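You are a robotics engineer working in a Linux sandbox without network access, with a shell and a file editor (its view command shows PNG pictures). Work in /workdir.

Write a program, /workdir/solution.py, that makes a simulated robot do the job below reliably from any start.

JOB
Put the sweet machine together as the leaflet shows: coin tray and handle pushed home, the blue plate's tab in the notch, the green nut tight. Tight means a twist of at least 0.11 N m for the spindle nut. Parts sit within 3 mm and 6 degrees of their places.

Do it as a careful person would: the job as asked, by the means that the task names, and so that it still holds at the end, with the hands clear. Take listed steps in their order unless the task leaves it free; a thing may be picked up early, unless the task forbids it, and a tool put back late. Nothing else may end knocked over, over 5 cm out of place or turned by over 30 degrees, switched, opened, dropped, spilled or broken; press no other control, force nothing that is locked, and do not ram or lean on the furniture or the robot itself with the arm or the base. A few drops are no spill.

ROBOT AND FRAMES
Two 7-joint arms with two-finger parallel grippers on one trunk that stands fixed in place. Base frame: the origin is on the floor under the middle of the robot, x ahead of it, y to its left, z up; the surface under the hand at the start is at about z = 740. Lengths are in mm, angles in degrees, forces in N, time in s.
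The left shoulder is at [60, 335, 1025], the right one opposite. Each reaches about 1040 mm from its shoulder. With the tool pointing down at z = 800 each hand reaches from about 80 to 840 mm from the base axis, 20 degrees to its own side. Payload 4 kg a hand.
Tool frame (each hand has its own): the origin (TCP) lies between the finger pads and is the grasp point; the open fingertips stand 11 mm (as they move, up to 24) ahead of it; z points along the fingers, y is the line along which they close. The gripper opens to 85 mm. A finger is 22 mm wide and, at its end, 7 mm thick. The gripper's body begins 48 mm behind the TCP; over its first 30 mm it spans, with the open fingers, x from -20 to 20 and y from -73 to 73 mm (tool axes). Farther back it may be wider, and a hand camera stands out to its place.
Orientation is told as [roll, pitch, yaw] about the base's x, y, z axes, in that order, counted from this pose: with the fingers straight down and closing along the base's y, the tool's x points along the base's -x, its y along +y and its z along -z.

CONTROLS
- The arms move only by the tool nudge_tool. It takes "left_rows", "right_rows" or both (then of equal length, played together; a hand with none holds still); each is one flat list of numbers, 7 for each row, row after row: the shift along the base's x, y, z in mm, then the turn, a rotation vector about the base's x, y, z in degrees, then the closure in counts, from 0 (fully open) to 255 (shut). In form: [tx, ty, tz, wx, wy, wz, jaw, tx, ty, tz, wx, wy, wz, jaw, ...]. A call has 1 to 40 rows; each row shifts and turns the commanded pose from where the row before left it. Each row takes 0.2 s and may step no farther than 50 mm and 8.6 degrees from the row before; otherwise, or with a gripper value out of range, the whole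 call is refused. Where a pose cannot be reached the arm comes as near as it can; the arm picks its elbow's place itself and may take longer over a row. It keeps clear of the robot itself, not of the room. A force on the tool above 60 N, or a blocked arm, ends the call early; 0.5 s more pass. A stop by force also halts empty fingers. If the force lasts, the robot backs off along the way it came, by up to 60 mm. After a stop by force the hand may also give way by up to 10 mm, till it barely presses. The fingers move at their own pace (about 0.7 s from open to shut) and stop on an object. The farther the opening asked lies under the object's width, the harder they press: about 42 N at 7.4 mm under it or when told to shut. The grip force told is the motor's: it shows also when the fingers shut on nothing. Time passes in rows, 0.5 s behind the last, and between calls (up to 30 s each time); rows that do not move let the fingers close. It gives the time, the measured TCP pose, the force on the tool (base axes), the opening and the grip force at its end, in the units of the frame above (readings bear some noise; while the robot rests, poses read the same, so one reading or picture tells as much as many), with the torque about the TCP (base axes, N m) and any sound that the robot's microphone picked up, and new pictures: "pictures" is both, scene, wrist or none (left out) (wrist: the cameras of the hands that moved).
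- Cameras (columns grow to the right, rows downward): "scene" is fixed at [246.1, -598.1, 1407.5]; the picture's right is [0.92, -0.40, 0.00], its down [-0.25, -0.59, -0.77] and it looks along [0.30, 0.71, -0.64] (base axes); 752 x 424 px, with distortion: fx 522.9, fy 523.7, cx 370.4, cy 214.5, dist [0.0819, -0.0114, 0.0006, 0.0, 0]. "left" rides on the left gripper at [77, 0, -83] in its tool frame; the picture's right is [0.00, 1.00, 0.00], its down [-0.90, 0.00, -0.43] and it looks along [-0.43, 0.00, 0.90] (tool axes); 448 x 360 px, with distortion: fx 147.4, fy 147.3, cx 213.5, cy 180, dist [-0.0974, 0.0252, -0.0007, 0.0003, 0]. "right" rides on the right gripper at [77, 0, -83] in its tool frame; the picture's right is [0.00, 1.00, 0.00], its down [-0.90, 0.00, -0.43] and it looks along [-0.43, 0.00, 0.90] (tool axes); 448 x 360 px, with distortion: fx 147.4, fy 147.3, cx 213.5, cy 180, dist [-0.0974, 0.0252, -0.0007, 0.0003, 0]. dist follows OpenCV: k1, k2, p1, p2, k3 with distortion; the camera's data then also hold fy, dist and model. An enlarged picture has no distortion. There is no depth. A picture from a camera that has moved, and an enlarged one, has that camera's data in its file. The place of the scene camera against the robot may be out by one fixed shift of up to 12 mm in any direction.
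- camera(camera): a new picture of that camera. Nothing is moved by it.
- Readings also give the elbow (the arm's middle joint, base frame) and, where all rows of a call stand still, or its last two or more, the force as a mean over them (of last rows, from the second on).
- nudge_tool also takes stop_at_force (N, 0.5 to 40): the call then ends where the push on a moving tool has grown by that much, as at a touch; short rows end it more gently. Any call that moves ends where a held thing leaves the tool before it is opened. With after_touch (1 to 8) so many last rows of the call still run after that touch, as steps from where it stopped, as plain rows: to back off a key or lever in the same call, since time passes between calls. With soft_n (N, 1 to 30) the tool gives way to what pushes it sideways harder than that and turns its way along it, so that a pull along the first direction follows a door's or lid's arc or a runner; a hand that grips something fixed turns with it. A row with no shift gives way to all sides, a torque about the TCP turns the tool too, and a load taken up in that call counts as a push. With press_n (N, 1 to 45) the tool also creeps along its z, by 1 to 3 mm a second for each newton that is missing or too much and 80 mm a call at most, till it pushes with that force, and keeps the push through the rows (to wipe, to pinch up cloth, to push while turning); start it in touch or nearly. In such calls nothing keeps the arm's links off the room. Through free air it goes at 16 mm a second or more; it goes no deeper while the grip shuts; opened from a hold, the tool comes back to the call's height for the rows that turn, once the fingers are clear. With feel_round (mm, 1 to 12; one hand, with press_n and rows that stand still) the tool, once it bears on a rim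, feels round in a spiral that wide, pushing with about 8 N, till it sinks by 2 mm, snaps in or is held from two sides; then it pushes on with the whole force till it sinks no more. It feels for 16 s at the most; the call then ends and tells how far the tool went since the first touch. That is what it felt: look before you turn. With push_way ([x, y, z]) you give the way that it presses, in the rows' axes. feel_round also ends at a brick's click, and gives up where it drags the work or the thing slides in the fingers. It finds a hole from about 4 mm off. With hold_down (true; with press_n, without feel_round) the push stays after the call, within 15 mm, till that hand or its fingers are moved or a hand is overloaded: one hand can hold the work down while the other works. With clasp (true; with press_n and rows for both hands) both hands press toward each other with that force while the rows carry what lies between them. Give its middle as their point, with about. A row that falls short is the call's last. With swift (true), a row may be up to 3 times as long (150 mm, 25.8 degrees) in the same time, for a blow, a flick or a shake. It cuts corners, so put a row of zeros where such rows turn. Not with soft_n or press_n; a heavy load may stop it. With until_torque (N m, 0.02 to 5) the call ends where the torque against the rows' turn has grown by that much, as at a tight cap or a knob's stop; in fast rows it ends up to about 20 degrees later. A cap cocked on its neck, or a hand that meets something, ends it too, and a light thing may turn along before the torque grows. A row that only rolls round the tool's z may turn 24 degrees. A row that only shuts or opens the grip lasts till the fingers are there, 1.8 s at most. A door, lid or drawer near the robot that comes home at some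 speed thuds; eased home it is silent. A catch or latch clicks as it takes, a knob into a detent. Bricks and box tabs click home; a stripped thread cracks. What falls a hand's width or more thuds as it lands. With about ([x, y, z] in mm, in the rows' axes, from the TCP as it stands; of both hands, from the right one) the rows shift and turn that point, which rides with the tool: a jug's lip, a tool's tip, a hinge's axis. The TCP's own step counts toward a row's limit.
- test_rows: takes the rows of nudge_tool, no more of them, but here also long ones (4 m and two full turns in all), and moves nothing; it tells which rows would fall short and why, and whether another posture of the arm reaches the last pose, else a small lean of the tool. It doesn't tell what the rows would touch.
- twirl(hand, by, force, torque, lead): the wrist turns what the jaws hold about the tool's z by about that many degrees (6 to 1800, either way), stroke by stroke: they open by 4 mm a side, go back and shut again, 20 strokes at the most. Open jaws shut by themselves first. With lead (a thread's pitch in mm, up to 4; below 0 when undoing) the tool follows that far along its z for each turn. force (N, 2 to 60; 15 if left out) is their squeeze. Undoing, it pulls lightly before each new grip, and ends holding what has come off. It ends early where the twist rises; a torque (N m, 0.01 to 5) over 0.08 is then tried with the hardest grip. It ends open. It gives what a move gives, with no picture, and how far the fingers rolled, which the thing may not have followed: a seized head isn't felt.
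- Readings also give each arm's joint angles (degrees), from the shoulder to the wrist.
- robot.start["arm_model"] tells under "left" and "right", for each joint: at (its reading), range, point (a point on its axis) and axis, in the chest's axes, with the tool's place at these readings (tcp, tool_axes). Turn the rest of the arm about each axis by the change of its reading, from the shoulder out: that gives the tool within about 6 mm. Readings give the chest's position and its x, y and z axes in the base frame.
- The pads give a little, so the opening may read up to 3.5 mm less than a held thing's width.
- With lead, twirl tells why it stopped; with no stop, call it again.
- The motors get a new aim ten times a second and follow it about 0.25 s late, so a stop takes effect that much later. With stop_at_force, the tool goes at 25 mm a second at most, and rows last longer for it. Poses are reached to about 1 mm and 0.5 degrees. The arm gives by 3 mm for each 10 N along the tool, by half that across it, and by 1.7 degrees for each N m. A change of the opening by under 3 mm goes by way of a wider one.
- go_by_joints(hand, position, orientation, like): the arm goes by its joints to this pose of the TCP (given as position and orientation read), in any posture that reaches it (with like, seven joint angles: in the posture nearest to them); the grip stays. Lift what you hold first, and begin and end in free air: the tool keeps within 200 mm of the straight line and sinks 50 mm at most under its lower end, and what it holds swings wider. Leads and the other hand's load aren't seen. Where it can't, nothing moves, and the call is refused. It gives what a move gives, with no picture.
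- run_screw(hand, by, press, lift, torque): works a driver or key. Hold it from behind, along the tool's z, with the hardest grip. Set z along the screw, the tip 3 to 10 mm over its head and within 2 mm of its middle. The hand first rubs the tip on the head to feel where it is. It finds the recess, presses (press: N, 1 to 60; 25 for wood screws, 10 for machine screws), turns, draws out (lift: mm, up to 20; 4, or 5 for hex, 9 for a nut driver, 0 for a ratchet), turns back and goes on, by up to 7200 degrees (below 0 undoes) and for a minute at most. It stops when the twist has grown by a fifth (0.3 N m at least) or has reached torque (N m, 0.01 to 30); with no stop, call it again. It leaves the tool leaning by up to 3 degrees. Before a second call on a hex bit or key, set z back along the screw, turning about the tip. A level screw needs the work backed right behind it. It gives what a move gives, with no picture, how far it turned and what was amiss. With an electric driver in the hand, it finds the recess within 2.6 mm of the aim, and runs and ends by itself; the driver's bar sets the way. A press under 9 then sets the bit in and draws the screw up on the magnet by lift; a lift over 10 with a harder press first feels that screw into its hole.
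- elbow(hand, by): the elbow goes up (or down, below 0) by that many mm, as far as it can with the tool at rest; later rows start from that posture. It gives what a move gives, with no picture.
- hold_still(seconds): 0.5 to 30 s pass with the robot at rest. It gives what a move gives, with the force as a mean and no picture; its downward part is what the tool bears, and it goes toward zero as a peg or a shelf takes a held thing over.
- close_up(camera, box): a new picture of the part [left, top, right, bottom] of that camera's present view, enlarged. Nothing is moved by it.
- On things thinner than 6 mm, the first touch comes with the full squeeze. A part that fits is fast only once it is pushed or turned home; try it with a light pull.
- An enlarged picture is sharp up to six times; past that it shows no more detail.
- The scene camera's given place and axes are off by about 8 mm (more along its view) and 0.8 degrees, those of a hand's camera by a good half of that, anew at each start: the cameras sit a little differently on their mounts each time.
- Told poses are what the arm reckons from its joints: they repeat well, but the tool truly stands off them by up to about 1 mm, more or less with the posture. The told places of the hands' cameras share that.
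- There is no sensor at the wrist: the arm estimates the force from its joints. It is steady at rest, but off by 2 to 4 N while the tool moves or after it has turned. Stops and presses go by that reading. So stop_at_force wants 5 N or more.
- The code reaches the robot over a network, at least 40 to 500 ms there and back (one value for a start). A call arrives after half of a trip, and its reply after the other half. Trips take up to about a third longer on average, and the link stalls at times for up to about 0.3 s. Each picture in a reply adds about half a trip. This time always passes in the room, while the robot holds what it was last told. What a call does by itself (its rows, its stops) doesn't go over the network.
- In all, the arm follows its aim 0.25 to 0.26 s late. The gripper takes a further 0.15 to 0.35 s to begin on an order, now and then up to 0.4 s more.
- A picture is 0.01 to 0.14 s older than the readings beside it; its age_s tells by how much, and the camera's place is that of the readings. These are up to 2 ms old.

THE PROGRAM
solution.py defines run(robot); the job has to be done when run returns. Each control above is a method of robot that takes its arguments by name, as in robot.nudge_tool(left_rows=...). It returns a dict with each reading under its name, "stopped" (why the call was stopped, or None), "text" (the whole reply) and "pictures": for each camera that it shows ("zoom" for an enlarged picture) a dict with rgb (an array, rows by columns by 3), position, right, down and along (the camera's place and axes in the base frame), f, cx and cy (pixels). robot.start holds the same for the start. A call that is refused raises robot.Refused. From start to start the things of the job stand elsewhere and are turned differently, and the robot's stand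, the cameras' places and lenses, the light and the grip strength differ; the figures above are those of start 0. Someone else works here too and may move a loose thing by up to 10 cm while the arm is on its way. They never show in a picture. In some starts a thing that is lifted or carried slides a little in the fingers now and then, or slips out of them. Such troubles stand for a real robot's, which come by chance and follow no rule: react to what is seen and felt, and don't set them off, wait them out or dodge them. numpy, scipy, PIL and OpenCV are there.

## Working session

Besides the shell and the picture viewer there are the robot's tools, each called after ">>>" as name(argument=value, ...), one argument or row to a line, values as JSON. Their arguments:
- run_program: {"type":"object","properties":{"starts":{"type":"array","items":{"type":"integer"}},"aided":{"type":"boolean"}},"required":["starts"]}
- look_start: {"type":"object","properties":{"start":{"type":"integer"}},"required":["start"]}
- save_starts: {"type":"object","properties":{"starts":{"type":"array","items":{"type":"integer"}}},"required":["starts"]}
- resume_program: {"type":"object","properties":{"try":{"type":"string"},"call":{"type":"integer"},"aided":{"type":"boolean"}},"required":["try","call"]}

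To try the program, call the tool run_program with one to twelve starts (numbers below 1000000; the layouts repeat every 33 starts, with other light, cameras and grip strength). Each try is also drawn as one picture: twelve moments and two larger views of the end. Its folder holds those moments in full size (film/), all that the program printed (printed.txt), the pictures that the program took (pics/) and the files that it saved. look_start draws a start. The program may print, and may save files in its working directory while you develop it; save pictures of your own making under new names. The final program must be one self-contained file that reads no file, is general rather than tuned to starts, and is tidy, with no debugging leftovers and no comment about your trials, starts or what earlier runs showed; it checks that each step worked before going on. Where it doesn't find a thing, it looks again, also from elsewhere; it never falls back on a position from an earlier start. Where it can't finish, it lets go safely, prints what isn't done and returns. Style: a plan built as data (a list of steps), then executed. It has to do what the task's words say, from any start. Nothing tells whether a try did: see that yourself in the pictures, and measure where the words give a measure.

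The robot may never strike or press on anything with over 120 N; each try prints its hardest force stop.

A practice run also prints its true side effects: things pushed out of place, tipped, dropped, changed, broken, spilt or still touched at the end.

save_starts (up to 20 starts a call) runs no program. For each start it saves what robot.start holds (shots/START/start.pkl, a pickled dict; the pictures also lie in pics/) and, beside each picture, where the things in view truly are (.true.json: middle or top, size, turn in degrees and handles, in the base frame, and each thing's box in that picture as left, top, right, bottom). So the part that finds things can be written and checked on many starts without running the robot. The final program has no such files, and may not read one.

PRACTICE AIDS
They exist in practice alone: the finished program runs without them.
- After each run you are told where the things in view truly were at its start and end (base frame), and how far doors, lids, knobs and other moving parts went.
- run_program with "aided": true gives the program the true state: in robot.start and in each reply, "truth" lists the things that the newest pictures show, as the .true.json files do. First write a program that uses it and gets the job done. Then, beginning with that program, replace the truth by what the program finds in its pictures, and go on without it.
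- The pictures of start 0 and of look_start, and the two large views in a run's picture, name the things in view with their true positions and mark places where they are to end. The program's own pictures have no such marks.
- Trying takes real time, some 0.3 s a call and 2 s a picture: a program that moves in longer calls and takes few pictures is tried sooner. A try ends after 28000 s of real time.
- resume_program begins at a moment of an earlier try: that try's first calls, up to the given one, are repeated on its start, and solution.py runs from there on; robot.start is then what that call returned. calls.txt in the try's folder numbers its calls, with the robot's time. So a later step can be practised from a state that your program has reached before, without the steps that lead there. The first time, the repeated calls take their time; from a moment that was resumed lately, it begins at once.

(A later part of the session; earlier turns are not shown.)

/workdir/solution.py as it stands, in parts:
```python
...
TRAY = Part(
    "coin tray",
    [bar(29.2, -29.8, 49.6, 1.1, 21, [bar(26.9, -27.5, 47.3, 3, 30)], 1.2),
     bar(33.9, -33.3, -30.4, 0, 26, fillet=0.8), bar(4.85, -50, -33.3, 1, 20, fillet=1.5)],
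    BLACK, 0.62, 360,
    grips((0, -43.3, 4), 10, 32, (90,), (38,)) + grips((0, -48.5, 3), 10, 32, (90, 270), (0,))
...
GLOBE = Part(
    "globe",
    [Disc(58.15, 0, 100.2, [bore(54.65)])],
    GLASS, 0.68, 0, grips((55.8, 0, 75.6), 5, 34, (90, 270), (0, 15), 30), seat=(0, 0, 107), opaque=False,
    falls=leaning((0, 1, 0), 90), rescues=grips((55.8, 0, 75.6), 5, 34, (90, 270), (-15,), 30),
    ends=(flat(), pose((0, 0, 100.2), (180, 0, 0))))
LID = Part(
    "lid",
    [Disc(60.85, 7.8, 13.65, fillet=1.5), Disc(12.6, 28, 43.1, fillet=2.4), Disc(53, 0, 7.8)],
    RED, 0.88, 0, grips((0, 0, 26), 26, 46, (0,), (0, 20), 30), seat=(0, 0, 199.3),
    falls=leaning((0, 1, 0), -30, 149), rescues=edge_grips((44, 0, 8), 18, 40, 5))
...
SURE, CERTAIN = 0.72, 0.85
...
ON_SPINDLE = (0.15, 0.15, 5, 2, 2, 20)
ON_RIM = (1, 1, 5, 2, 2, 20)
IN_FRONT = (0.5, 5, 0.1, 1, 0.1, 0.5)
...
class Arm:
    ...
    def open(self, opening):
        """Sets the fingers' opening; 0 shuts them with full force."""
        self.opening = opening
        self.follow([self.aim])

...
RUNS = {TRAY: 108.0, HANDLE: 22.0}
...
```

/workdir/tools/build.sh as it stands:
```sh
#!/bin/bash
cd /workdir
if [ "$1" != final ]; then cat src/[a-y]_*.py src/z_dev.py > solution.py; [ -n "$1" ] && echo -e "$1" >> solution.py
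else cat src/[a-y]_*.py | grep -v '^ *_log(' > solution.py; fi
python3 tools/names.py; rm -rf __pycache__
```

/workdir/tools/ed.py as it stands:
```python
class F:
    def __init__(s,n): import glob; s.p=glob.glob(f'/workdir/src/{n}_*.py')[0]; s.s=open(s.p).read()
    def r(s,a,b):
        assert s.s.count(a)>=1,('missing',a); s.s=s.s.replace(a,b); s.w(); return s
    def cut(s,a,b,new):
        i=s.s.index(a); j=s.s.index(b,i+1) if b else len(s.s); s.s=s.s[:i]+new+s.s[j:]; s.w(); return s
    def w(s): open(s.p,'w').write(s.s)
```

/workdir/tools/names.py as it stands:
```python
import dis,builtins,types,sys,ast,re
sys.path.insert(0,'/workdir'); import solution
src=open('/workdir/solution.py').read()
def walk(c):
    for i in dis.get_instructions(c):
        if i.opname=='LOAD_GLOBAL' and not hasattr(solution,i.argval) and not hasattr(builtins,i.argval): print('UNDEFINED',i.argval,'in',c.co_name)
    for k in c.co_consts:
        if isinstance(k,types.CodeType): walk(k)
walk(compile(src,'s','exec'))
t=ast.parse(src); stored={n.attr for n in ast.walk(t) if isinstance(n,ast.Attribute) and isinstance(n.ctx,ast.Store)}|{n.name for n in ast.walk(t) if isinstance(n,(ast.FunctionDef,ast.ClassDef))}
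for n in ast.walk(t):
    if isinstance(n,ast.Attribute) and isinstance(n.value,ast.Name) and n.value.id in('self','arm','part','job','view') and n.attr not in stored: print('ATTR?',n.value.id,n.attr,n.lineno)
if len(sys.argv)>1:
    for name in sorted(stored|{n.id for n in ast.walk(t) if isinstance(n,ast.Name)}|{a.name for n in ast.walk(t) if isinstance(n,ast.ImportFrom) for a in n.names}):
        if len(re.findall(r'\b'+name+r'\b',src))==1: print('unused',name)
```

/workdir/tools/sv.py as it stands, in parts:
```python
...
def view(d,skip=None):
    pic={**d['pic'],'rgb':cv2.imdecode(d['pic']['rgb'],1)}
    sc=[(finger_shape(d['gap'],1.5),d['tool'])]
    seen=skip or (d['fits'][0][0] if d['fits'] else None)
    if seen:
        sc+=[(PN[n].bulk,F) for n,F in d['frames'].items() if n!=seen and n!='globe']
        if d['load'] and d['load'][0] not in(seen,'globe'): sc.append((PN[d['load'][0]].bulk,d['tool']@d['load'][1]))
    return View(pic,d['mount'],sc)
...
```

```bash
cd /workdir && cat > /tmp/e.py <<'E'
from ed import F
f=F('f')
f.r('''        spread = IN_FRONT if part in RUNS else ON_RIM if part in (GLOBE, LID) else ON_SPINDLE

        def best_of(view, guesses):
''','''        spread = IN_FRONT if part in RUNS else ON_RIM if part in (GLOBE, LID) else ON_SPINDLE
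        exposure, enough = (2, 0.62) if part is TRAY else (1, SURE if expected is None else 0.6)

        def best_of(view, guesses):
            view.image *= exposure
''')
f.r('''        if found.score < (SURE if expected is None else 0.6):
''','''        if found.score < enough:
''')
f.r('''        """Looks for a part on its way into the base, first in the pose expected; tells if it is there."""
''','''        """Looks for a part on its way into the base, first in the pose expected; tells if it is there.

        The black tray shows only faint edges in its slot, so its picture is brightened.
        """
''')
E
cd tools && PYTHONPATH=.:$PYTHONPATH python3 /tmp/e.py; cd ..; diff -r src tmp/src_071; awk 'length>120' src/[a-f]*.py; tools/build.sh final; grep -n "_log\|_f(\|truth\|open(\|pickle" solution.py | grep -v "arm.open\|self.open\|def open" | head; wc solution.py; python3 -c "import ast;ast.parse(open('solution.py').read())"; sed -n 1,40p solution.py
```

```text
diff -r src/f_task.py tmp/src_071/f_task.py
452,455c452
<         """Looks for a part on its way into the base, first in the pose expected; tells if it is there.
< 
<         The black tray shows only faint edges in its slot, so its picture is brightened.
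<         """
---
>         """Looks for a part on its way into the base, first in the pose expected; tells if it is there."""
458d454
<         exposure, enough = (2, 0.62) if part is TRAY else (1, SURE if expected is None else 0.6)
461d456
<             view.image *= exposure
472c467
<         if found.score < enough:
---
>         if found.score < (SURE if expected is None else 0.6):
 1696 10153 84471 solution.py
"""Assembles the sweet machine in the order of its leaflet.

The parts are found by fitting their shapes to the edges in the hand cameras' pictures.
Grasps are chosen by checking reach and clearance. PLAN, at the end, lists the steps.
Lengths are in mm, angles in degrees, forces in N; poses are 4 x 4 matrices.
"""
from collections import namedtuple
from contextlib import suppress
from copy import copy
from functools import lru_cache
from itertools import chain, count, pairwise, product, starmap

import cv2
import numpy as np
from scipy.spatial.transform import Rotation

# ---------------------------------------------------------------- poses

UP = np.array([0.0, 0.0, 1.0])


def pose(position=(0, 0, 0), turn=(0, 0, 0)):
    """The pose with this position and this rotation vector."""
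    result = np.eye(4)
    result[:3, :3] = cv2.Rodrigues(np.radians(np.asarray(turn, float)))[0]
    result[:3, 3] = position
    return result


def flat(x=0.0, y=0.0, z=0.0, yaw=0.0):
    return pose((x, y, z), (0, 0, yaw))


def inverse(frame):
    return np.linalg.inv(frame)


def carry(frame, points):
    """Points given in a frame, expressed in that frame's parent."""
    return np.asarray(points, float) @ frame[:3, :3].T + frame[:3, 3]
```

```bash
cd /workdir && grep -n "def look_at" -A22 src/d_arm.py; grep -c "_log" solution.py; grep -n "exposure" solution.py; ls runs | tail -3
```

```text
149:    def look_at(self, point, radius, screens):
150-        """An enlarged view of a ball around a point."""
151-        local = carry(inverse(self.tool @ self.bracket @ self.mount), point)
152-        ray, size = local[:2] / local[2], np.array(self.lens["rgb"].shape[1::-1])
153-        bent = ray * np.polyval([*self.lens["dist"][1::-1], 1], ray @ ray)
154-        half = size * np.clip(radius * self.lens["f"] / local[2] / size[1], 1 / 12, 0.4)
155-        middle = np.clip(bent * self.lens["f"] + (self.lens["cx"], self.lens["cy"]), half, size - half)
156-        return self.look((*(middle - half), *(middle + half)), screens)
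157-
158-
0
1506:        exposure, enough = (2, 0.62) if part is TRAY else (1, SURE if expected is None else 0.6)
1509:            view.image *= exposure
071_start142
071_start145
071_start166
```

>>> run_program(
  starts=[141],
)

```text
start 141: the program ran to its end; ended at 671 s after 384 calls; force stops 0; side effects: none; picture: runs/072_start141/film.png
truly, at the start (base frame, mm): sweet machine base middle [621.0, 95.0, 813.0], turned -94.0 degrees; coin tray middle [478.0, 26.0, 753.0], turned -23.0 degrees; wing handle middle [468.0, 127.0, 748.0], turned 56.0 degrees; drive gear middle [344.0, 298.0, 749.0], turned 46.0 degrees; pocket wheel middle [493.0, 251.0, 751.0], turned -55.0 degrees; cover plate middle [496.0, -97.0, 747.0], turned 92.0 degrees; sweet machine globe middle [665.0, 243.0, 790.0], turned 88.0 degrees; sweet machine lid middle [648.0, -80.0, 761.0], turned -139.0 degrees; spindle nut middle [377.0, 51.0, 748.0], turned 79.0 degrees; square post middle [540.0, 380.0, 841.0], turned -90.0 degrees; square post middle [620.0, 380.0, 841.0], turned -90.0 degrees; brass thumb nut middle [400.0, 410.0, 748.0], turned 90.0 degrees; peg hook middle [467.0, 551.0, 769.0], turned -90.0 degrees; brass thumb nut middle [435.0, 350.0, 748.0], turned 90.0 degrees; post block middle [580.0, 380.0, 754.0], turned -90.0 degrees; peg hook middle [467.0, 617.0, 769.0], turned -90.0 degrees
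truly, at the end (base frame, mm): sweet machine base middle [621.0, 96.0, 813.0], turned -95.0 degrees; coin tray middle [598.0, 98.0, 758.0], turned -95.0 degrees; wing handle middle [550.0, 102.0, 792.0], turned -95.0 degrees; drive gear middle [630.0, 95.0, 824.0], turned 50.0 degrees; pocket wheel middle [630.0, 95.0, 844.0], turned -95.0 degrees; cover plate middle [648.0, 93.0, 862.0], turned -97.0 degrees; sweet machine globe middle [630.0, 95.0, 897.0], turned 83.0 degrees; sweet machine lid middle [630.0, 95.0, 960.0], turned -144.0 degrees; spindle nut middle [630.0, 95.0, 878.0], turned 84.0 degrees; square post middle [540.0, 380.0, 841.0], turned -90.0 degrees; peg hook middle [467.0, 551.0, 769.0], turned -90.0 degrees; square post middle [620.0, 380.0, 841.0], turned -90.0 degrees; bottle cap middle [494.0, -460.0, 749.0], turned 90.0 degrees; bottle cap middle [482.0, -400.0, 749.0], turned 90.0 degrees; peg hook middle [467.0, 617.0, 769.0], turned -90.0 degrees; brass thumb nut middle [400.0, 410.0, 748.0], turned 90.0 degrees
The sweet machine is put together.
```

View /workdir/runs/072_start141/film.png

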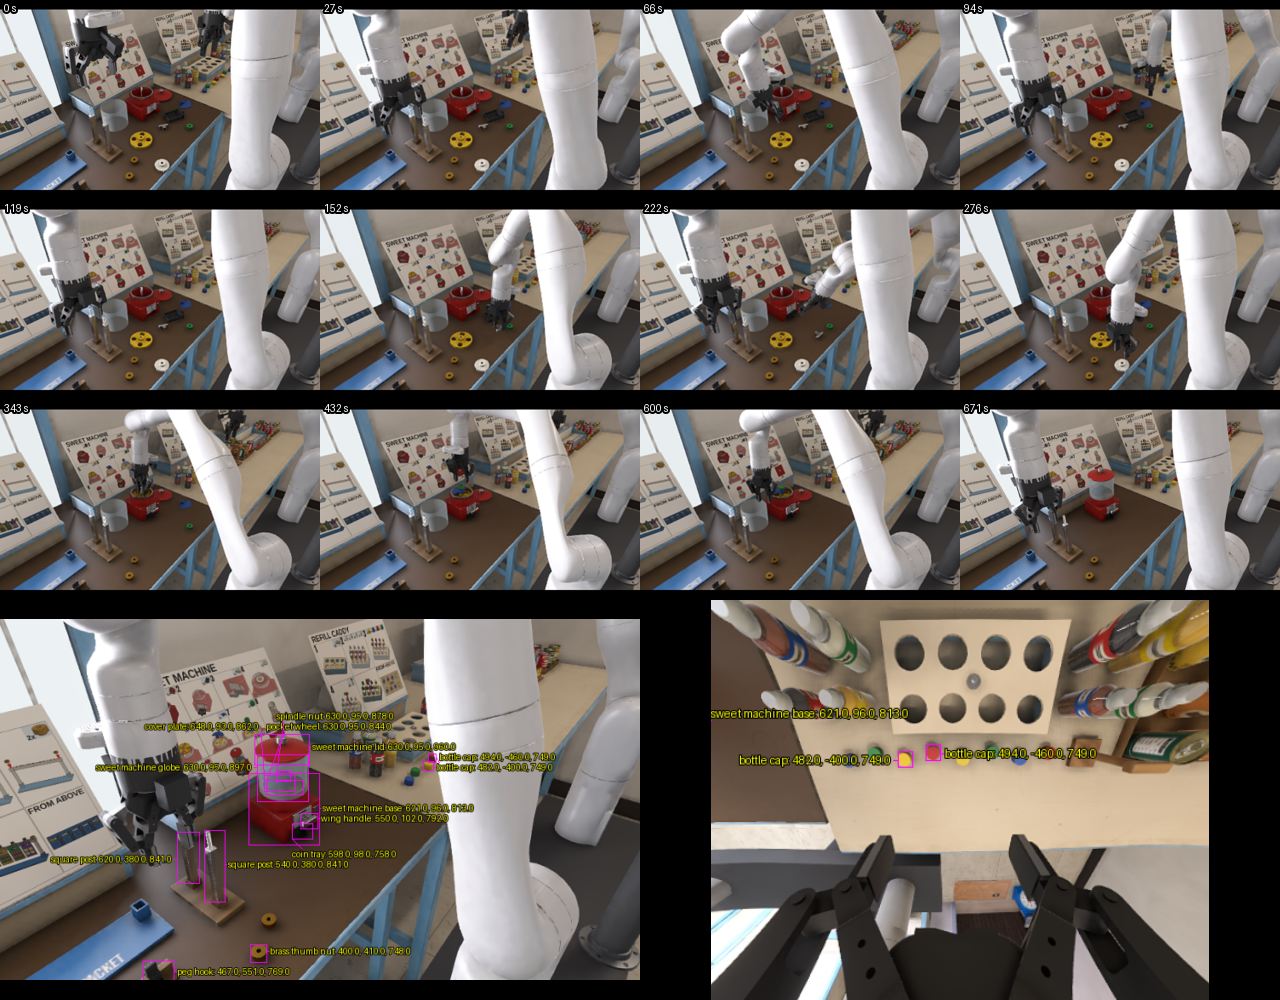

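```bash
cd /workdir && cp solution.py tmp/final_072.py && ls runs/072_start141 | head; ls runs/072_start141/film | head -20; grep -n -i "until_torque" runs/072_start141/calls.txt | tail -3 | cut -c1-400; tail -3 runs/072_start141/calls.txt | cut -c1-400
```

```text
calls.txt
film
film.png
pics
printed.txt
solution.py
00_0s.png
01_27s.png
02_66s.png
03_94s.png
04_119s.png
05_152s.png
06_222s.png
07_276s.png
08_343s.png
09_432s.png
10_600s.png
11_671s.png
382 669.6 s nudge_tool
383 669.7 s test_rows
384 671.1 s nudge_tool
```

>>> run_program(
  starts=[20,21,22,23,24,25,26,27,28,29],
)

```text
start 20: the program ran to its end; ended at 833 s after 423 calls; force stops 0; side effects: none; picture: runs/073_start20/film.png
truly, at the start (base frame, mm): sweet machine base middle [639.0, 69.0, 813.0], turned 174.0 degrees; coin tray middle [518.0, 76.0, 753.0], turned 0.0 degrees; wing handle middle [373.0, 149.0, 748.0], turned 149.0 degrees; drive gear middle [358.0, 272.0, 749.0], turned 60.0 degrees; pocket wheel middle [471.0, 222.0, 751.0], turned 96.0 degrees; cover plate middle [419.0, -72.0, 747.0], turned -77.0 degrees; sweet machine globe middle [657.0, 251.0, 790.0], turned -75.0 degrees; sweet machine lid middle [669.0, -147.0, 762.0], turned 6.0 degrees; spindle nut middle [348.0, 34.0, 748.0], turned 152.0 degrees; square post middle [540.0, 380.0, 841.0], turned -90.0 degrees; square post middle [620.0, 380.0, 841.0], turned -90.0 degrees; brass thumb nut middle [435.0, 350.0, 748.0], turned 90.0 degrees; brass thumb nut middle [400.0, 410.0, 748.0], turned 90.0 degrees; peg hook middle [467.0, 551.0, 769.0], turned -90.0 degrees; post block middle [580.0, 380.0, 754.0], turned -90.0 degrees; peg hook middle [467.0, 617.0, 769.0], turned -90.0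 degrees
truly, at the end (base frame, mm): sweet machine base middle [650.0, 58.0, 813.0], turned -118.0 degrees; coin tray middle [631.0, 71.0, 758.0], turned -118.0 degrees; wing handle middle [588.0, 92.0, 792.0], turned -118.0 degrees; drive gear middle [658.0, 54.0, 824.0], turned 72.0 degrees; pocket wheel middle [658.0, 54.0, 844.0], turned 63.0 degrees; cover plate middle [674.0, 46.0, 862.0], turned -119.0 degrees; sweet machine globe middle [658.0, 54.0, 897.0], turned -97.0 degrees; sweet machine lid middle [658.0, 54.0, 960.0], turned 8.0 degrees; spindle nut middle [658.0, 54.0, 878.0], turned 152.0 degrees; square post middle [540.0, 380.0, 841.0], turned -90.0 degrees; peg hook middle [467.0, 551.0, 769.0], turned -90.0 degrees; bottle cap middle [494.0, -460.0, 749.0], turned 90.0 degrees; square post middle [620.0, 380.0, 841.0], turned -90.0 degrees; bottle cap middle [482.0, -400.0, 749.0], turned 90.0 degrees; peg hook middle [467.0, 617.0, 769.0], turned -90.0 degrees; brass thumb nut middle [400.0, 410.0, 748.0], turned 90.0 degrees
measure the right camera's mount: it found no way there; nothing moved
The sweet machine is put together.

start 21: the program ran to its end; ended at 769 s after 433 calls; force stops 0; side effects: none; picture: runs/073_start21/film.png
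truly, at the start (base frame, mm): sweet machine base middle [631.0, 67.0, 813.0], turned -101.0 degrees; coin tray middle [357.0, 80.0, 753.0], turned -34.0 degrees; wing handle middle [458.0, 94.0, 748.0], turned -68.0 degrees; drive gear middle [361.0, 331.0, 749.0], turned 31.0 degrees; pocket wheel middle [487.0, 240.0, 751.0], turned -125.0 degrees; cover plate middle [474.0, -92.0, 747.0], turned 178.0 degrees; sweet machine globe middle [667.0, 246.0, 790.0], turned -91.0 degrees; sweet machine lid middle [661.0, -130.0, 762.0], turned -93.0 degrees; spindle nut middle [385.0, -29.0, 748.0], turned 107.0 degrees; small soy sauce bottle middle [585.0, -260.0, 801.0], turned 3.0 degrees; bottle cap middle [482.0, -280.0, 749.0], turned 90.0 degrees; square post middle [540.0, 380.0, 841.0], turned -90.0 degrees; small cooking oil bottle middle [585.0, -335.0, 801.0], turned -16.0 degrees; small fish sauce bottle middle [660.0, -260.0, 801.0], turned 10.0 degrees; bottle cap middle [494.0, -340.0, 749.0], turned 90.0 degrees; brass thumb nut middle [435.0, 350.0, 748.0], turned 90.0 degrees
truly, at the end (base frame, mm): sweet machine base middle [631.0, 67.0, 813.0], turned -101.0 degrees; coin tray middle [608.0, 72.0, 758.0], turned -102.0 degrees; wing handle middle [562.0, 81.0, 792.0], turned -101.0 degrees; drive gear middle [639.0, 65.0, 824.0], turned 44.0 degrees; pocket wheel middle [639.0, 65.0, 844.0], turned -101.0 degrees; cover plate middle [658.0, 62.0, 862.0], turned -103.0 degrees; sweet machine globe middle [639.0, 65.0, 897.0], turned -103.0 degrees; sweet machine lid middle [640.0, 65.0, 960.0], turned -105.0 degrees; spindle nut middle [640.0, 65.0, 878.0], turned 124.0 degrees; square post middle [540.0, 380.0, 841.0], turned -90.0 degrees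; peg hook middle [467.0, 551.0, 769.0], turned -90.0 degrees; square post middle [620.0, 380.0, 841.0], turned -90.0 degrees; bottle cap middle [494.0, -460.0, 749.0], turned 90.0 degrees; bottle cap middle [482.0, -400.0, 749.0], turned 90.0 degrees; peg hook middle [467.0, 617.0, 769.0], turned -90.0 degrees; brass thumb nut middle [400.0, 410.0, 748.0], turned 90.0 degrees
The sweet machine is put together.

start 22: the program ran to its end; ended at 792 s after 380 calls; force stops 0; side effects: none; picture: runs/073_start22/film.png
truly, at the start (base frame, mm): sweet machine base middle [640.0, 4.0, 813.0], turned -121.0 degrees; coin tray middle [407.0, 15.0, 753.0], turned 157.0 degrees; wing handle middle [430.0, 129.0, 748.0], turned 32.0 degrees; drive gear middle [366.0, 284.0, 749.0], turned -90.0 degrees; pocket wheel middle [461.0, 217.0, 751.0], turned 3.0 degrees; cover plate middle [463.0, -125.0, 747.0], turned 4.0 degrees; sweet machine globe middle [633.0, 199.0, 790.0], turned -91.0 degrees; sweet machine lid middle [604.0, -187.0, 762.0], turned -178.0 degrees; spindle nut middle [502.0, 70.0, 748.0], turned -48.0 degrees; square post middle [540.0, 330.0, 841.0], turned -90.0 degrees; brass thumb nut middle [435.0, 300.0, 748.0], turned 90.0 degrees; square post middle [620.0, 330.0, 841.0], turned -90.0 degrees; brass thumb nut middle [400.0, 360.0, 748.0], turned 90.0 degrees; bottle cap middle [482.0, -330.0, 749.0], turned 90.0 degrees; small soy sauce bottle middle [585.0, -310.0, 801.0], turned 3.0 degrees; post block middle [580.0, 330.0, 754.0], turned -90.0 degrees
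truly, at the end (base frame, mm): sweet machine base middle [640.0, 4.0, 813.0], turned -121.0 degrees; coin tray middle [619.0, 14.0, 758.0], turned -121.0 degrees; wing handle middle [579.0, 41.0, 792.0], turned -121.0 degrees; drive gear middle [647.0, 0.0, 824.0], turned -36.0 degrees; pocket wheel middle [647.0, 0.0, 844.0], turned -30.0 degrees; cover plate middle [664.0, -9.0, 862.0], turned -121.0 degrees; sweet machine globe middle [648.0, 0.0, 897.0], turned -92.0 degrees; sweet machine lid middle [647.0, -1.0, 960.0], turned -179.0 degrees; spindle nut middle [648.0, 0.0, 878.0], turned -31.0 degrees; peg hook middle [467.0, 501.0, 769.0], turned -90.0 degrees; square post middle [540.0, 330.0, 841.0], turned -90.0 degrees; peg hook middle [467.0, 567.0, 769.0], turned -90.0 degrees; bottle cap middle [494.0, -510.0, 749.0], turned 90.0 degrees; bottle cap middle [482.0, -450.0, 749.0], turned 90.0 degrees; small cooking oil bottle middle [585.0, -385.0, 801.0], turned -16.0 degrees; bottle cap middle [494.0, -390.0, 749.0], turned 90.0 degrees
The sweet machine is put together.

start 23: the program ran to its end; ended at 829 s after 449 calls; force stops 1, the hardest at 78 N; side effects: refill soy tipped; refill soy was pushed out of place; picture: runs/073_start23/film.png
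truly, at the start (base frame, mm): sweet machine base middle [678.0, 57.0, 813.0], turned -92.0 degrees; coin tray middle [437.0, -28.0, 753.0], turned -99.0 degrees; wing handle middle [397.0, 195.0, 748.0], turned -99.0 degrees; drive gear middle [541.0, 260.0, 749.0], turned -76.0 degrees; pocket wheel middle [479.0, 157.0, 751.0], turned 178.0 degrees; cover plate middle [512.0, -141.0, 747.0], turned 174.0 degrees; sweet machine globe middle [676.0, 222.0, 790.0], turned -75.0 degrees; sweet machine lid middle [658.0, -96.0, 761.0], turned -88.0 degrees; spindle nut middle [534.0, -1.0, 748.0], turned -166.0 degrees; square post middle [590.0, 380.0, 841.0], turned -90.0 degrees; brass thumb nut middle [485.0, 350.0, 748.0], turned 90.0 degrees; brass thumb nut middle [450.0, 410.0, 748.0], turned 90.0 degrees; square post middle [670.0, 380.0, 841.0], turned -90.0 degrees; bottle cap middle [532.0, -280.0, 749.0], turned 90.0 degrees; small soy sauce bottle middle [635.0, -260.0, 801.0], turned 3.0 degrees; post block middle [630.0, 380.0, 754.0], turned -90.0 degrees
truly, at the end (base frame, mm): sweet machine base middle [679.0, 57.0, 813.0], turned -92.0 degrees; coin tray middle [655.0, 58.0, 758.0], turned -92.0 degrees; wing handle middle [608.0, 60.0, 792.0], turned -92.0 degrees; drive gear middle [687.0, 56.0, 824.0], turned -82.0 degrees; pocket wheel middle [687.0, 57.0, 844.0], turned 179.0 degrees; cover plate middle [706.0, 56.0, 862.0], turned -94.0 degrees; sweet machine globe middle [688.0, 56.0, 897.0], turned -71.0 degrees; sweet machine lid middle [687.0, 56.0, 960.0], turned -90.0 degrees; spindle nut middle [688.0, 57.0, 878.0], turned 178.0 degrees; peg hook middle [517.0, 551.0, 769.0], turned -90.0 degrees; square post middle [631.0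, 400.0, 841.0], turned -100.0 degrees; bottle cap middle [544.0, -460.0, 749.0], turned 90.0 degrees; brass thumb nut middle [450.0, 410.0, 748.0], turned 90.0 degrees; bottle cap middle [532.0, -400.0, 749.0], turned 90.0 degrees; peg hook middle [517.0, 617.0, 769.0], turned -90.0 degrees; brass thumb nut middle [485.0, 350.0, 748.0], turned 90.0 degrees
push the wing handle home: the wing handle is not where it was
push the wing handle home: the wing handle is not where it was
push the wing handle home: stopped in row 13 (left hand): the force on the tool passed its limit at 78 N (the readings are from after the stop); the commanded pose is now the measured one
The sweet machine is put together.

start 24: the program ran to its end; ended at 716 s after 412 calls; force stops 0; side effects: none; picture: runs/073_start24/film.png
truly, at the start (base frame, mm): sweet machine base middle [713.0, 75.0, 813.0], turned -92.0 degrees; coin tray middle [507.0, 48.0, 753.0], turned -77.0 degrees; wing handle middle [641.0, 198.0, 748.0], turned 128.0 degrees; drive gear middle [432.0, 241.0, 749.0], turned 53.0 degrees; pocket wheel middle [551.0, 241.0, 751.0], turned 88.0 degrees; cover plate middle [591.0, -59.0, 747.0], turned 90.0 degrees; sweet machine globe middle [758.0, 229.0, 790.0], turned -107.0 degrees; sweet machine lid middle [752.0, -103.0, 761.0], turned -26.0 degrees; spindle nut middle [468.0, -98.0, 748.0], turned -169.0 degrees; square post middle [640.0, 380.0, 841.0], turned -90.0 degrees; brass thumb nut middle [535.0, 350.0, 748.0], turned 90.0 degrees; brass thumb nut middle [500.0, 410.0, 748.0], turned 90.0 degrees; square post middle [720.0, 380.0, 841.0], turned -90.0 degrees; post block middle [680.0, 380.0, 754.0], turned -90.0 degrees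; peg hook middle [567.0, 551.0, 769.0], turned -90.0 degrees; bottle cap middle [582.0, -280.0, 749.0], turned 90.0 degrees
truly, at the end (base frame, mm): sweet machine base middle [675.0, 96.0, 813.0], turned -92.0 degrees; coin tray middle [652.0, 97.0, 758.0], turned -92.0 degrees; wing handle middle [605.0, 98.0, 792.0], turned -92.0 degrees; drive gear middle [685.0, 96.0, 824.0], turned 53.0 degrees; pocket wheel middle [685.0, 96.0, 844.0], turned 88.0 degrees; cover plate middle [703.0, 95.0, 862.0], turned -94.0 degrees; sweet machine globe middle [685.0, 96.0, 897.0], turned -122.0 degrees; sweet machine lid middle [685.0, 96.0, 960.0], turned -26.0 degrees; spindle nut middle [684.0, 96.0, 878.0], turned 178.0 degrees; square post middle [640.0, 380.0, 841.0], turned -90.0 degrees; brass thumb nut middle [500.0, 410.0, 748.0], turned 90.0 degrees; peg hook middle [567.0, 551.0, 769.0], turned -90.0 degrees; bottle cap middle [594.0, -460.0, 749.0], turned 90.0 degrees; bottle cap middle [582.0, -400.0, 749.0], turned 90.0 degrees; peg hook middle [567.0, 617.0, 769.0], turned -90.0 degrees; brass thumb nut middle [535.0, 350.0, 748.0], turned 90.0 degrees
put the drive gear on the spindle: the drive gear is not firm in the fingers
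The sweet machine is put together.

start 25: the program ran to its end; ended at 720 s after 328 calls; force stops 0; side effects: none; picture: runs/073_start25/film.png
truly, at the start (base frame, mm): sweet machine base middle [623.0, -84.0, 813.0], turned -99.0 degrees; coin tray middle [361.0, -231.0, 753.0], turned -123.0 degrees; wing handle middle [376.0, -134.0, 748.0], turned -25.0 degrees; drive gear middle [361.0, 110.0, 749.0], turned -124.0 degrees; pocket wheel middle [506.0, 60.0, 751.0], turned -91.0 degrees; cover plate middle [515.0, -303.0, 747.0], turned -92.0 degrees; sweet machine globe middle [655.0, 101.0, 790.0], turned -2.0 degrees; sweet machine lid middle [674.0, -234.0, 761.0], turned -89.0 degrees; spindle nut middle [463.0, -45.0, 748.0], turned 176.0 degrees; square post middle [540.0, 230.0, 841.0], turned -90.0 degrees; square post middle [620.0, 230.0, 841.0], turned -90.0 degrees; brass thumb nut middle [435.0, 200.0, 748.0], turned 90.0 degrees; brass thumb nut middle [400.0, 260.0, 748.0], turned 90.0 degrees; small soy sauce bottle middle [585.0, -410.0, 801.0], turned 3.0 degrees; post block middle [580.0, 230.0, 754.0], turned -90.0 degrees; bottle cap middle [482.0, -430.0, 749.0], turned 90.0 degrees
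truly, at the end (base frame, mm): sweet machine base middle [623.0, -84.0, 813.0], turned -99.0 degrees; coin tray middle [361.0, -231.0, 753.0], turned -123.0 degrees; wing handle middle [376.0, -134.0, 748.0], turned -25.0 degrees; drive gear middle [361.0, 110.0, 749.0], turned -124.0 degrees; pocket wheel middle [506.0, 60.0, 751.0], turned -91.0 degrees; cover plate middle [515.0, -303.0, 747.0], turned -92.0 degrees; sweet machine globe middle [655.0, 101.0, 790.0], turned -2.0 degrees; sweet machine lid middle [674.0, -234.0, 761.0], turned -89.0 degrees; spindle nut middle [463.0, -45.0, 748.0], turned 176.0 degrees; peg hook middle [467.0, 467.0, 769.0], turned -90.0 degrees; small cooking oil bottle middle [585.0, -485.0, 801.0], turned -16.0 degrees; peg hook middle [467.0, 533.0, 769.0], turned -90.0 degrees; peg hook middle [467.0, 401.0, 769.0], turned -90.0 degrees; small soy sauce bottle middle [585.0, -410.0, 801.0], turned 3.0 degrees; bottle cap middle [494.0, -490.0, 749.0], turned 90.0 degrees; hook rest middle [495.0, 500.0, 754.0], turned -90.0 degrees
measure the left camera's mount: the left camera's views of the pocket wheel disagree
measure the left camera's mount: the left camera's views of the pocket wheel disagree
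measure the left camera's mount: the left camera's views of the pocket wheel disagree
measure the left camera's mount: the left camera's views of the pocket wheel disagree
measure the left camera's mount: the left camera's views of the pocket wheel disagree
measure the left camera's mount: the left camera's views of the pocket wheel disagree
measure the left camera's mount: the left camera's views of the pocket wheel disagree
measure the left camera's mount: the left camera's views of the pocket wheel disagree
Not done: measure the left camera's mount; measure the right camera's mount; measure where the parts lie; make room in front of the base; push the coin tray home; bring the spindle within reach; see that the coin tray is still home; push the wing handle home; put the drive gear on the spindle; put the pocket wheel on the spindle; put the cover plate on, its tab in the notch; put the nut on the spindle; tighten the nut; see that the wing handle is still home; put the globe on; put the lid on; take the hands away

start 26: the program ran to its end; ended at 948 s after 504 calls; force stops 0; side effects: none; picture: runs/073_start26/film.png
truly, at the start (base frame, mm): sweet machine base middle [551.0, -32.0, 813.0], turned -2.0 degrees; coin tray middle [379.0, -60.0, 753.0], turned 170.0 degrees; wing handle middle [352.0, 101.0, 748.0], turned 133.0 degrees; drive gear middle [704.0, -60.0, 749.0], turned 89.0 degrees; pocket wheel middle [479.0, 121.0, 751.0], turned -66.0 degrees; cover plate middle [477.0, -186.0, 747.0], turned -89.0 degrees; sweet machine globe middle [654.0, 144.0, 790.0], turned -59.0 degrees; sweet machine lid middle [653.0, -187.0, 761.0], turned -95.0 degrees; spindle nut middle [455.0, -72.0, 748.0], turned 78.0 degrees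; square post middle [540.0, 280.0, 841.0], turned -90.0 degrees; square post middle [620.0, 280.0, 841.0], turned -90.0 degrees; brass thumb nut middle [435.0, 250.0, 748.0], turned 90.0 degrees; brass thumb nut middle [400.0, 310.0, 748.0], turned 90.0 degrees; post block middle [580.0, 280.0, 754.0], turned -90.0 degrees; peg hook middle [467.0, 451.0, 769.0], turned -90.0 degrees; peg hook middle [467.0, 517.0, 769.0], turned -90.0 degrees
truly, at the end (base frame, mm): sweet machine base middle [552.0, 1.0, 813.0], turned -68.0 degrees; coin tray middle [530.0, -9.0, 758.0], turned -68.0 degrees; wing handle middle [486.0, -26.0, 792.0], turned -68.0 degrees; drive gear middle [559.0, 4.0, 824.0], turned 87.0 degrees; pocket wheel middle [560.0, 4.0, 844.0], turned -68.0 degrees; cover plate middle [577.0, 11.0, 862.0], turned -70.0 degrees; sweet machine globe middle [560.0, 3.0, 897.0], turned -64.0 degrees; sweet machine lid middle [560.0, 3.0, 960.0], turned -102.0 degrees; spindle nut middle [560.0, 4.0, 878.0], turned 67.0 degrees; peg hook middle [468.0, 517.0, 769.0], turned -89.0 degrees; peg hook middle [469.0, 460.0, 769.0], turned -89.0 degrees; small cooking oil bottle middle [585.0, -435.0, 801.0], turned -16.0 degrees; bottle cap middle [482.0, -500.0, 749.0], turned 90.0 degrees; peg hook middle [468.0, 583.0, 769.0], turned -89.0 degrees; bottle cap middle [494.0, -440.0, 749.0], turned 90.0 degrees; hook rest middle [496.0, 551.0, 754.0], turned -89.0 degrees
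push the wing handle home: stopped in row 5 (left hand): the force on the tool changed by as much as was asked; the commanded pose now lies on the row's line, as far along as the tool got
push the wing handle home: the wing handle does not lie in the fingers as it should
The sweet machine is put together.

start 27: the program ran to its end; ended at 784 s after 393 calls; force stops 0; side effects: none; picture: runs/073_start27/film.png
truly, at the start (base frame, mm): sweet machine base middle [657.0, 33.0, 813.0], turned -2.0 degrees; coin tray middle [513.0, -15.0, 753.0], turned -75.0 degrees; wing handle middle [529.0, 93.0, 748.0], turned -49.0 degrees; drive gear middle [468.0, 173.0, 749.0], turned -2.0 degrees; pocket wheel middle [581.0, 207.0, 751.0], turned -79.0 degrees; cover plate middle [611.0, -161.0, 747.0], turned -64.0 degrees; sweet machine globe middle [739.0, 199.0, 790.0], turned -100.0 degrees; sweet machine lid middle [755.0, -135.0, 761.0], turned 173.0 degrees; spindle nut middle [498.0, -114.0, 748.0], turned -160.0 degrees; square post middle [640.0, 330.0, 841.0], turned -90.0 degrees; brass thumb nut middle [535.0, 300.0, 748.0], turned 90.0 degrees; brass thumb nut middle [500.0, 360.0, 748.0], turned 90.0 degrees; bottle cap middle [582.0, -330.0, 749.0], turned 90.0 degrees; small soy sauce bottle middle [685.0, -310.0, 801.0], turned 3.0 degrees; square post middle [720.0, 330.0, 841.0], turned -90.0 degrees
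truly, at the end (base frame, mm): sweet machine base middle [651.0, 68.0, 813.0], turned -35.0 degrees; coin tray middle [639.0, 48.0, 758.0], turned -35.0 degrees; wing handle middle [611.0, 9.0, 792.0], turned -34.0 degrees; drive gear middle [657.0, 75.0, 824.0], turned -10.0 degrees; pocket wheel middle [656.0, 75.0, 844.0], turned -125.0 degrees; cover plate middle [667.0, 90.0, 862.0], turned -38.0 degrees; sweet machine globe middle [656.0, 75.0, 897.0], turned -100.0 degrees; sweet machine lid middle [655.0, 76.0, 960.0], turned -161.0 degrees; spindle nut middle [656.0, 75.0, 878.0], turned -170.0 degrees; peg hook middle [567.0, 501.0, 769.0], turned -90.0 degrees; peg hook middle [567.0, 567.0, 769.0], turned -90.0 degrees; hook bar middle [472.0, 600.0, 753.0], turned -90.0 degrees; bottle cap middle [582.0, -450.0, 749.0], turned 90.0 degrees; bottle cap middle [594.0, -510.0, 749.0], turned 90.0 degrees; brass thumb nut middle [500.0, 360.0, 748.0], turned 90.0 degrees; square post middle [640.0, 330.0, 841.0], turned -90.0 degrees
The sweet machine is put together.

start 28: the program ran to its end; ended at 698 s after 399 calls; force stops 0; side effects: none; picture: runs/073_start28/film.png
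truly, at the start (base frame, mm): sweet machine base middle [694.0, 83.0, 813.0], turned -91.0 degrees; coin tray middle [471.0, 50.0, 753.0], turned -95.0 degrees; wing handle middle [572.0, 65.0, 748.0], turned 174.0 degrees; drive gear middle [474.0, 277.0, 749.0], turned -62.0 degrees; pocket wheel middle [606.0, 239.0, 751.0], turned -81.0 degrees; cover plate middle [545.0, -51.0, 747.0], turned 16.0 degrees; sweet machine globe middle [750.0, 238.0, 790.0], turned -100.0 degrees; sweet machine lid middle [754.0, -79.0, 761.0], turned -103.0 degrees; spindle nut middle [558.0, 138.0, 748.0], turned -84.0 degrees; square post middle [640.0, 380.0, 841.0], turned -90.0 degrees; brass thumb nut middle [535.0, 350.0, 748.0], turned 90.0 degrees; brass thumb nut middle [500.0, 410.0, 748.0], turned 90.0 degrees; square post middle [720.0, 380.0, 841.0], turned -90.0 degrees; bottle cap middle [582.0, -280.0, 749.0], turned 90.0 degrees; small soy sauce bottle middle [685.0, -260.0, 801.0], turned 3.0 degrees; peg hook middle [567.0, 551.0, 769.0], turned -90.0 degrees
truly, at the end (base frame, mm): sweet machine base middle [672.0, 81.0, 813.0], turned -79.0 degrees; coin tray middle [650.0, 76.0, 758.0], turned -79.0 degrees; wing handle middle [603.0, 68.0, 792.0], turned -79.0 degrees; drive gear middle [682.0, 82.0, 824.0], turned -54.0 degrees; pocket wheel middle [682.0, 83.0, 844.0], turned -79.0 degrees; cover plate middle [700.0, 86.0, 862.0], turned -81.0 degrees; sweet machine globe middle [681.0, 83.0, 897.0], turned -117.0 degrees; sweet machine lid middle [681.0, 83.0, 960.0], turned -91.0 degrees; spindle nut middle [681.0, 83.0, 878.0], turned -79.0 degrees; brass thumb nut middle [500.0, 410.0, 748.0], turned 90.0 degrees; square post middle [640.0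, 380.0, 841.0], turned -90.0 degrees; peg hook middle [567.0, 551.0, 769.0], turned -90.0 degrees; bottle cap middle [594.0, -460.0, 749.0], turned 90.0 degrees; peg hook middle [567.0, 617.0, 769.0], turned -90.0 degrees; bottle cap middle [582.0, -400.0, 749.0], turned 90.0 degrees; brass thumb nut middle [535.0, 350.0, 748.0], turned 90.0 degrees
The sweet machine is put together.

start 29: the program ran to its end; ended at 745 s after 433 calls; force stops 0; side effects: none; picture: runs/073_start29/film.png
truly, at the start (base frame, mm): sweet machine base middle [715.0, -36.0, 813.0], turned 78.0 degrees; coin tray middle [493.0, -90.0, 753.0], turned -101.0 degrees; wing handle middle [456.0, -193.0, 748.0], turned -93.0 degrees; drive gear middle [458.0, 138.0, 749.0], turned 154.0 degrees; pocket wheel middle [549.0, 33.0, 751.0], turned -2.0 degrees; cover plate middle [634.0, -185.0, 747.0], turned -113.0 degrees; sweet machine globe middle [724.0, 158.0, 790.0], turned -92.0 degrees; sweet machine lid middle [773.0, -195.0, 761.0], turned -96.0 degrees; spindle nut middle [595.0, -54.0, 748.0], turned -133.0 degrees; square post middle [640.0, 280.0, 841.0], turned -90.0 degrees; brass thumb nut middle [535.0, 250.0, 748.0], turned 90.0 degrees; square post middle [720.0, 280.0, 841.0], turned -90.0 degrees; brass thumb nut middle [500.0, 310.0, 748.0], turned 90.0 degrees; post block middle [680.0, 280.0, 754.0], turned -90.0 degrees; peg hook middle [567.0, 451.0, 769.0], turned -90.0 degrees; bottle cap middle [582.0, -380.0, 749.0], turned 90.0 degrees
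truly, at the end (base frame, mm): sweet machine base middle [652.0, -12.0, 813.0], turned -36.0 degrees; coin tray middle [639.0, -31.0, 758.0], turned -36.0 degrees; wing handle middle [611.0, -69.0, 792.0], turned -36.0 degrees; drive gear middle [657.0, -4.0, 824.0], turned 139.0 degrees; pocket wheel middle [658.0, -5.0, 844.0], turned -29.0 degrees; cover plate middle [669.0, 10.0, 862.0], turned -39.0 degrees; sweet machine globe middle [657.0, -5.0, 897.0], turned -94.0 degrees; sweet machine lid middle [657.0, -5.0, 960.0], turned -100.0 degrees; spindle nut middle [658.0, -5.0, 878.0], turned -126.0 degrees; hook bar middle [472.0, 550.0, 753.0], turned -90.0 degrees; peg hook middle [567.0, 517.0, 769.0], turned -90.0 degrees; peg hook middle [567.0, 451.0, 769.0], turned -90.0 degrees; bottle cap middle [582.0, -500.0, 749.0], turned 90.0 degrees; peg hook middle [567.0, 583.0, 769.0], turned -90.0 degrees; bottle cap middle [594.0, -440.0, 749.0], turned 90.0 degrees; bottle cap middle [594.0, -560.0, 749.0], turned 90.0 degrees
The sweet machine is put together.
```

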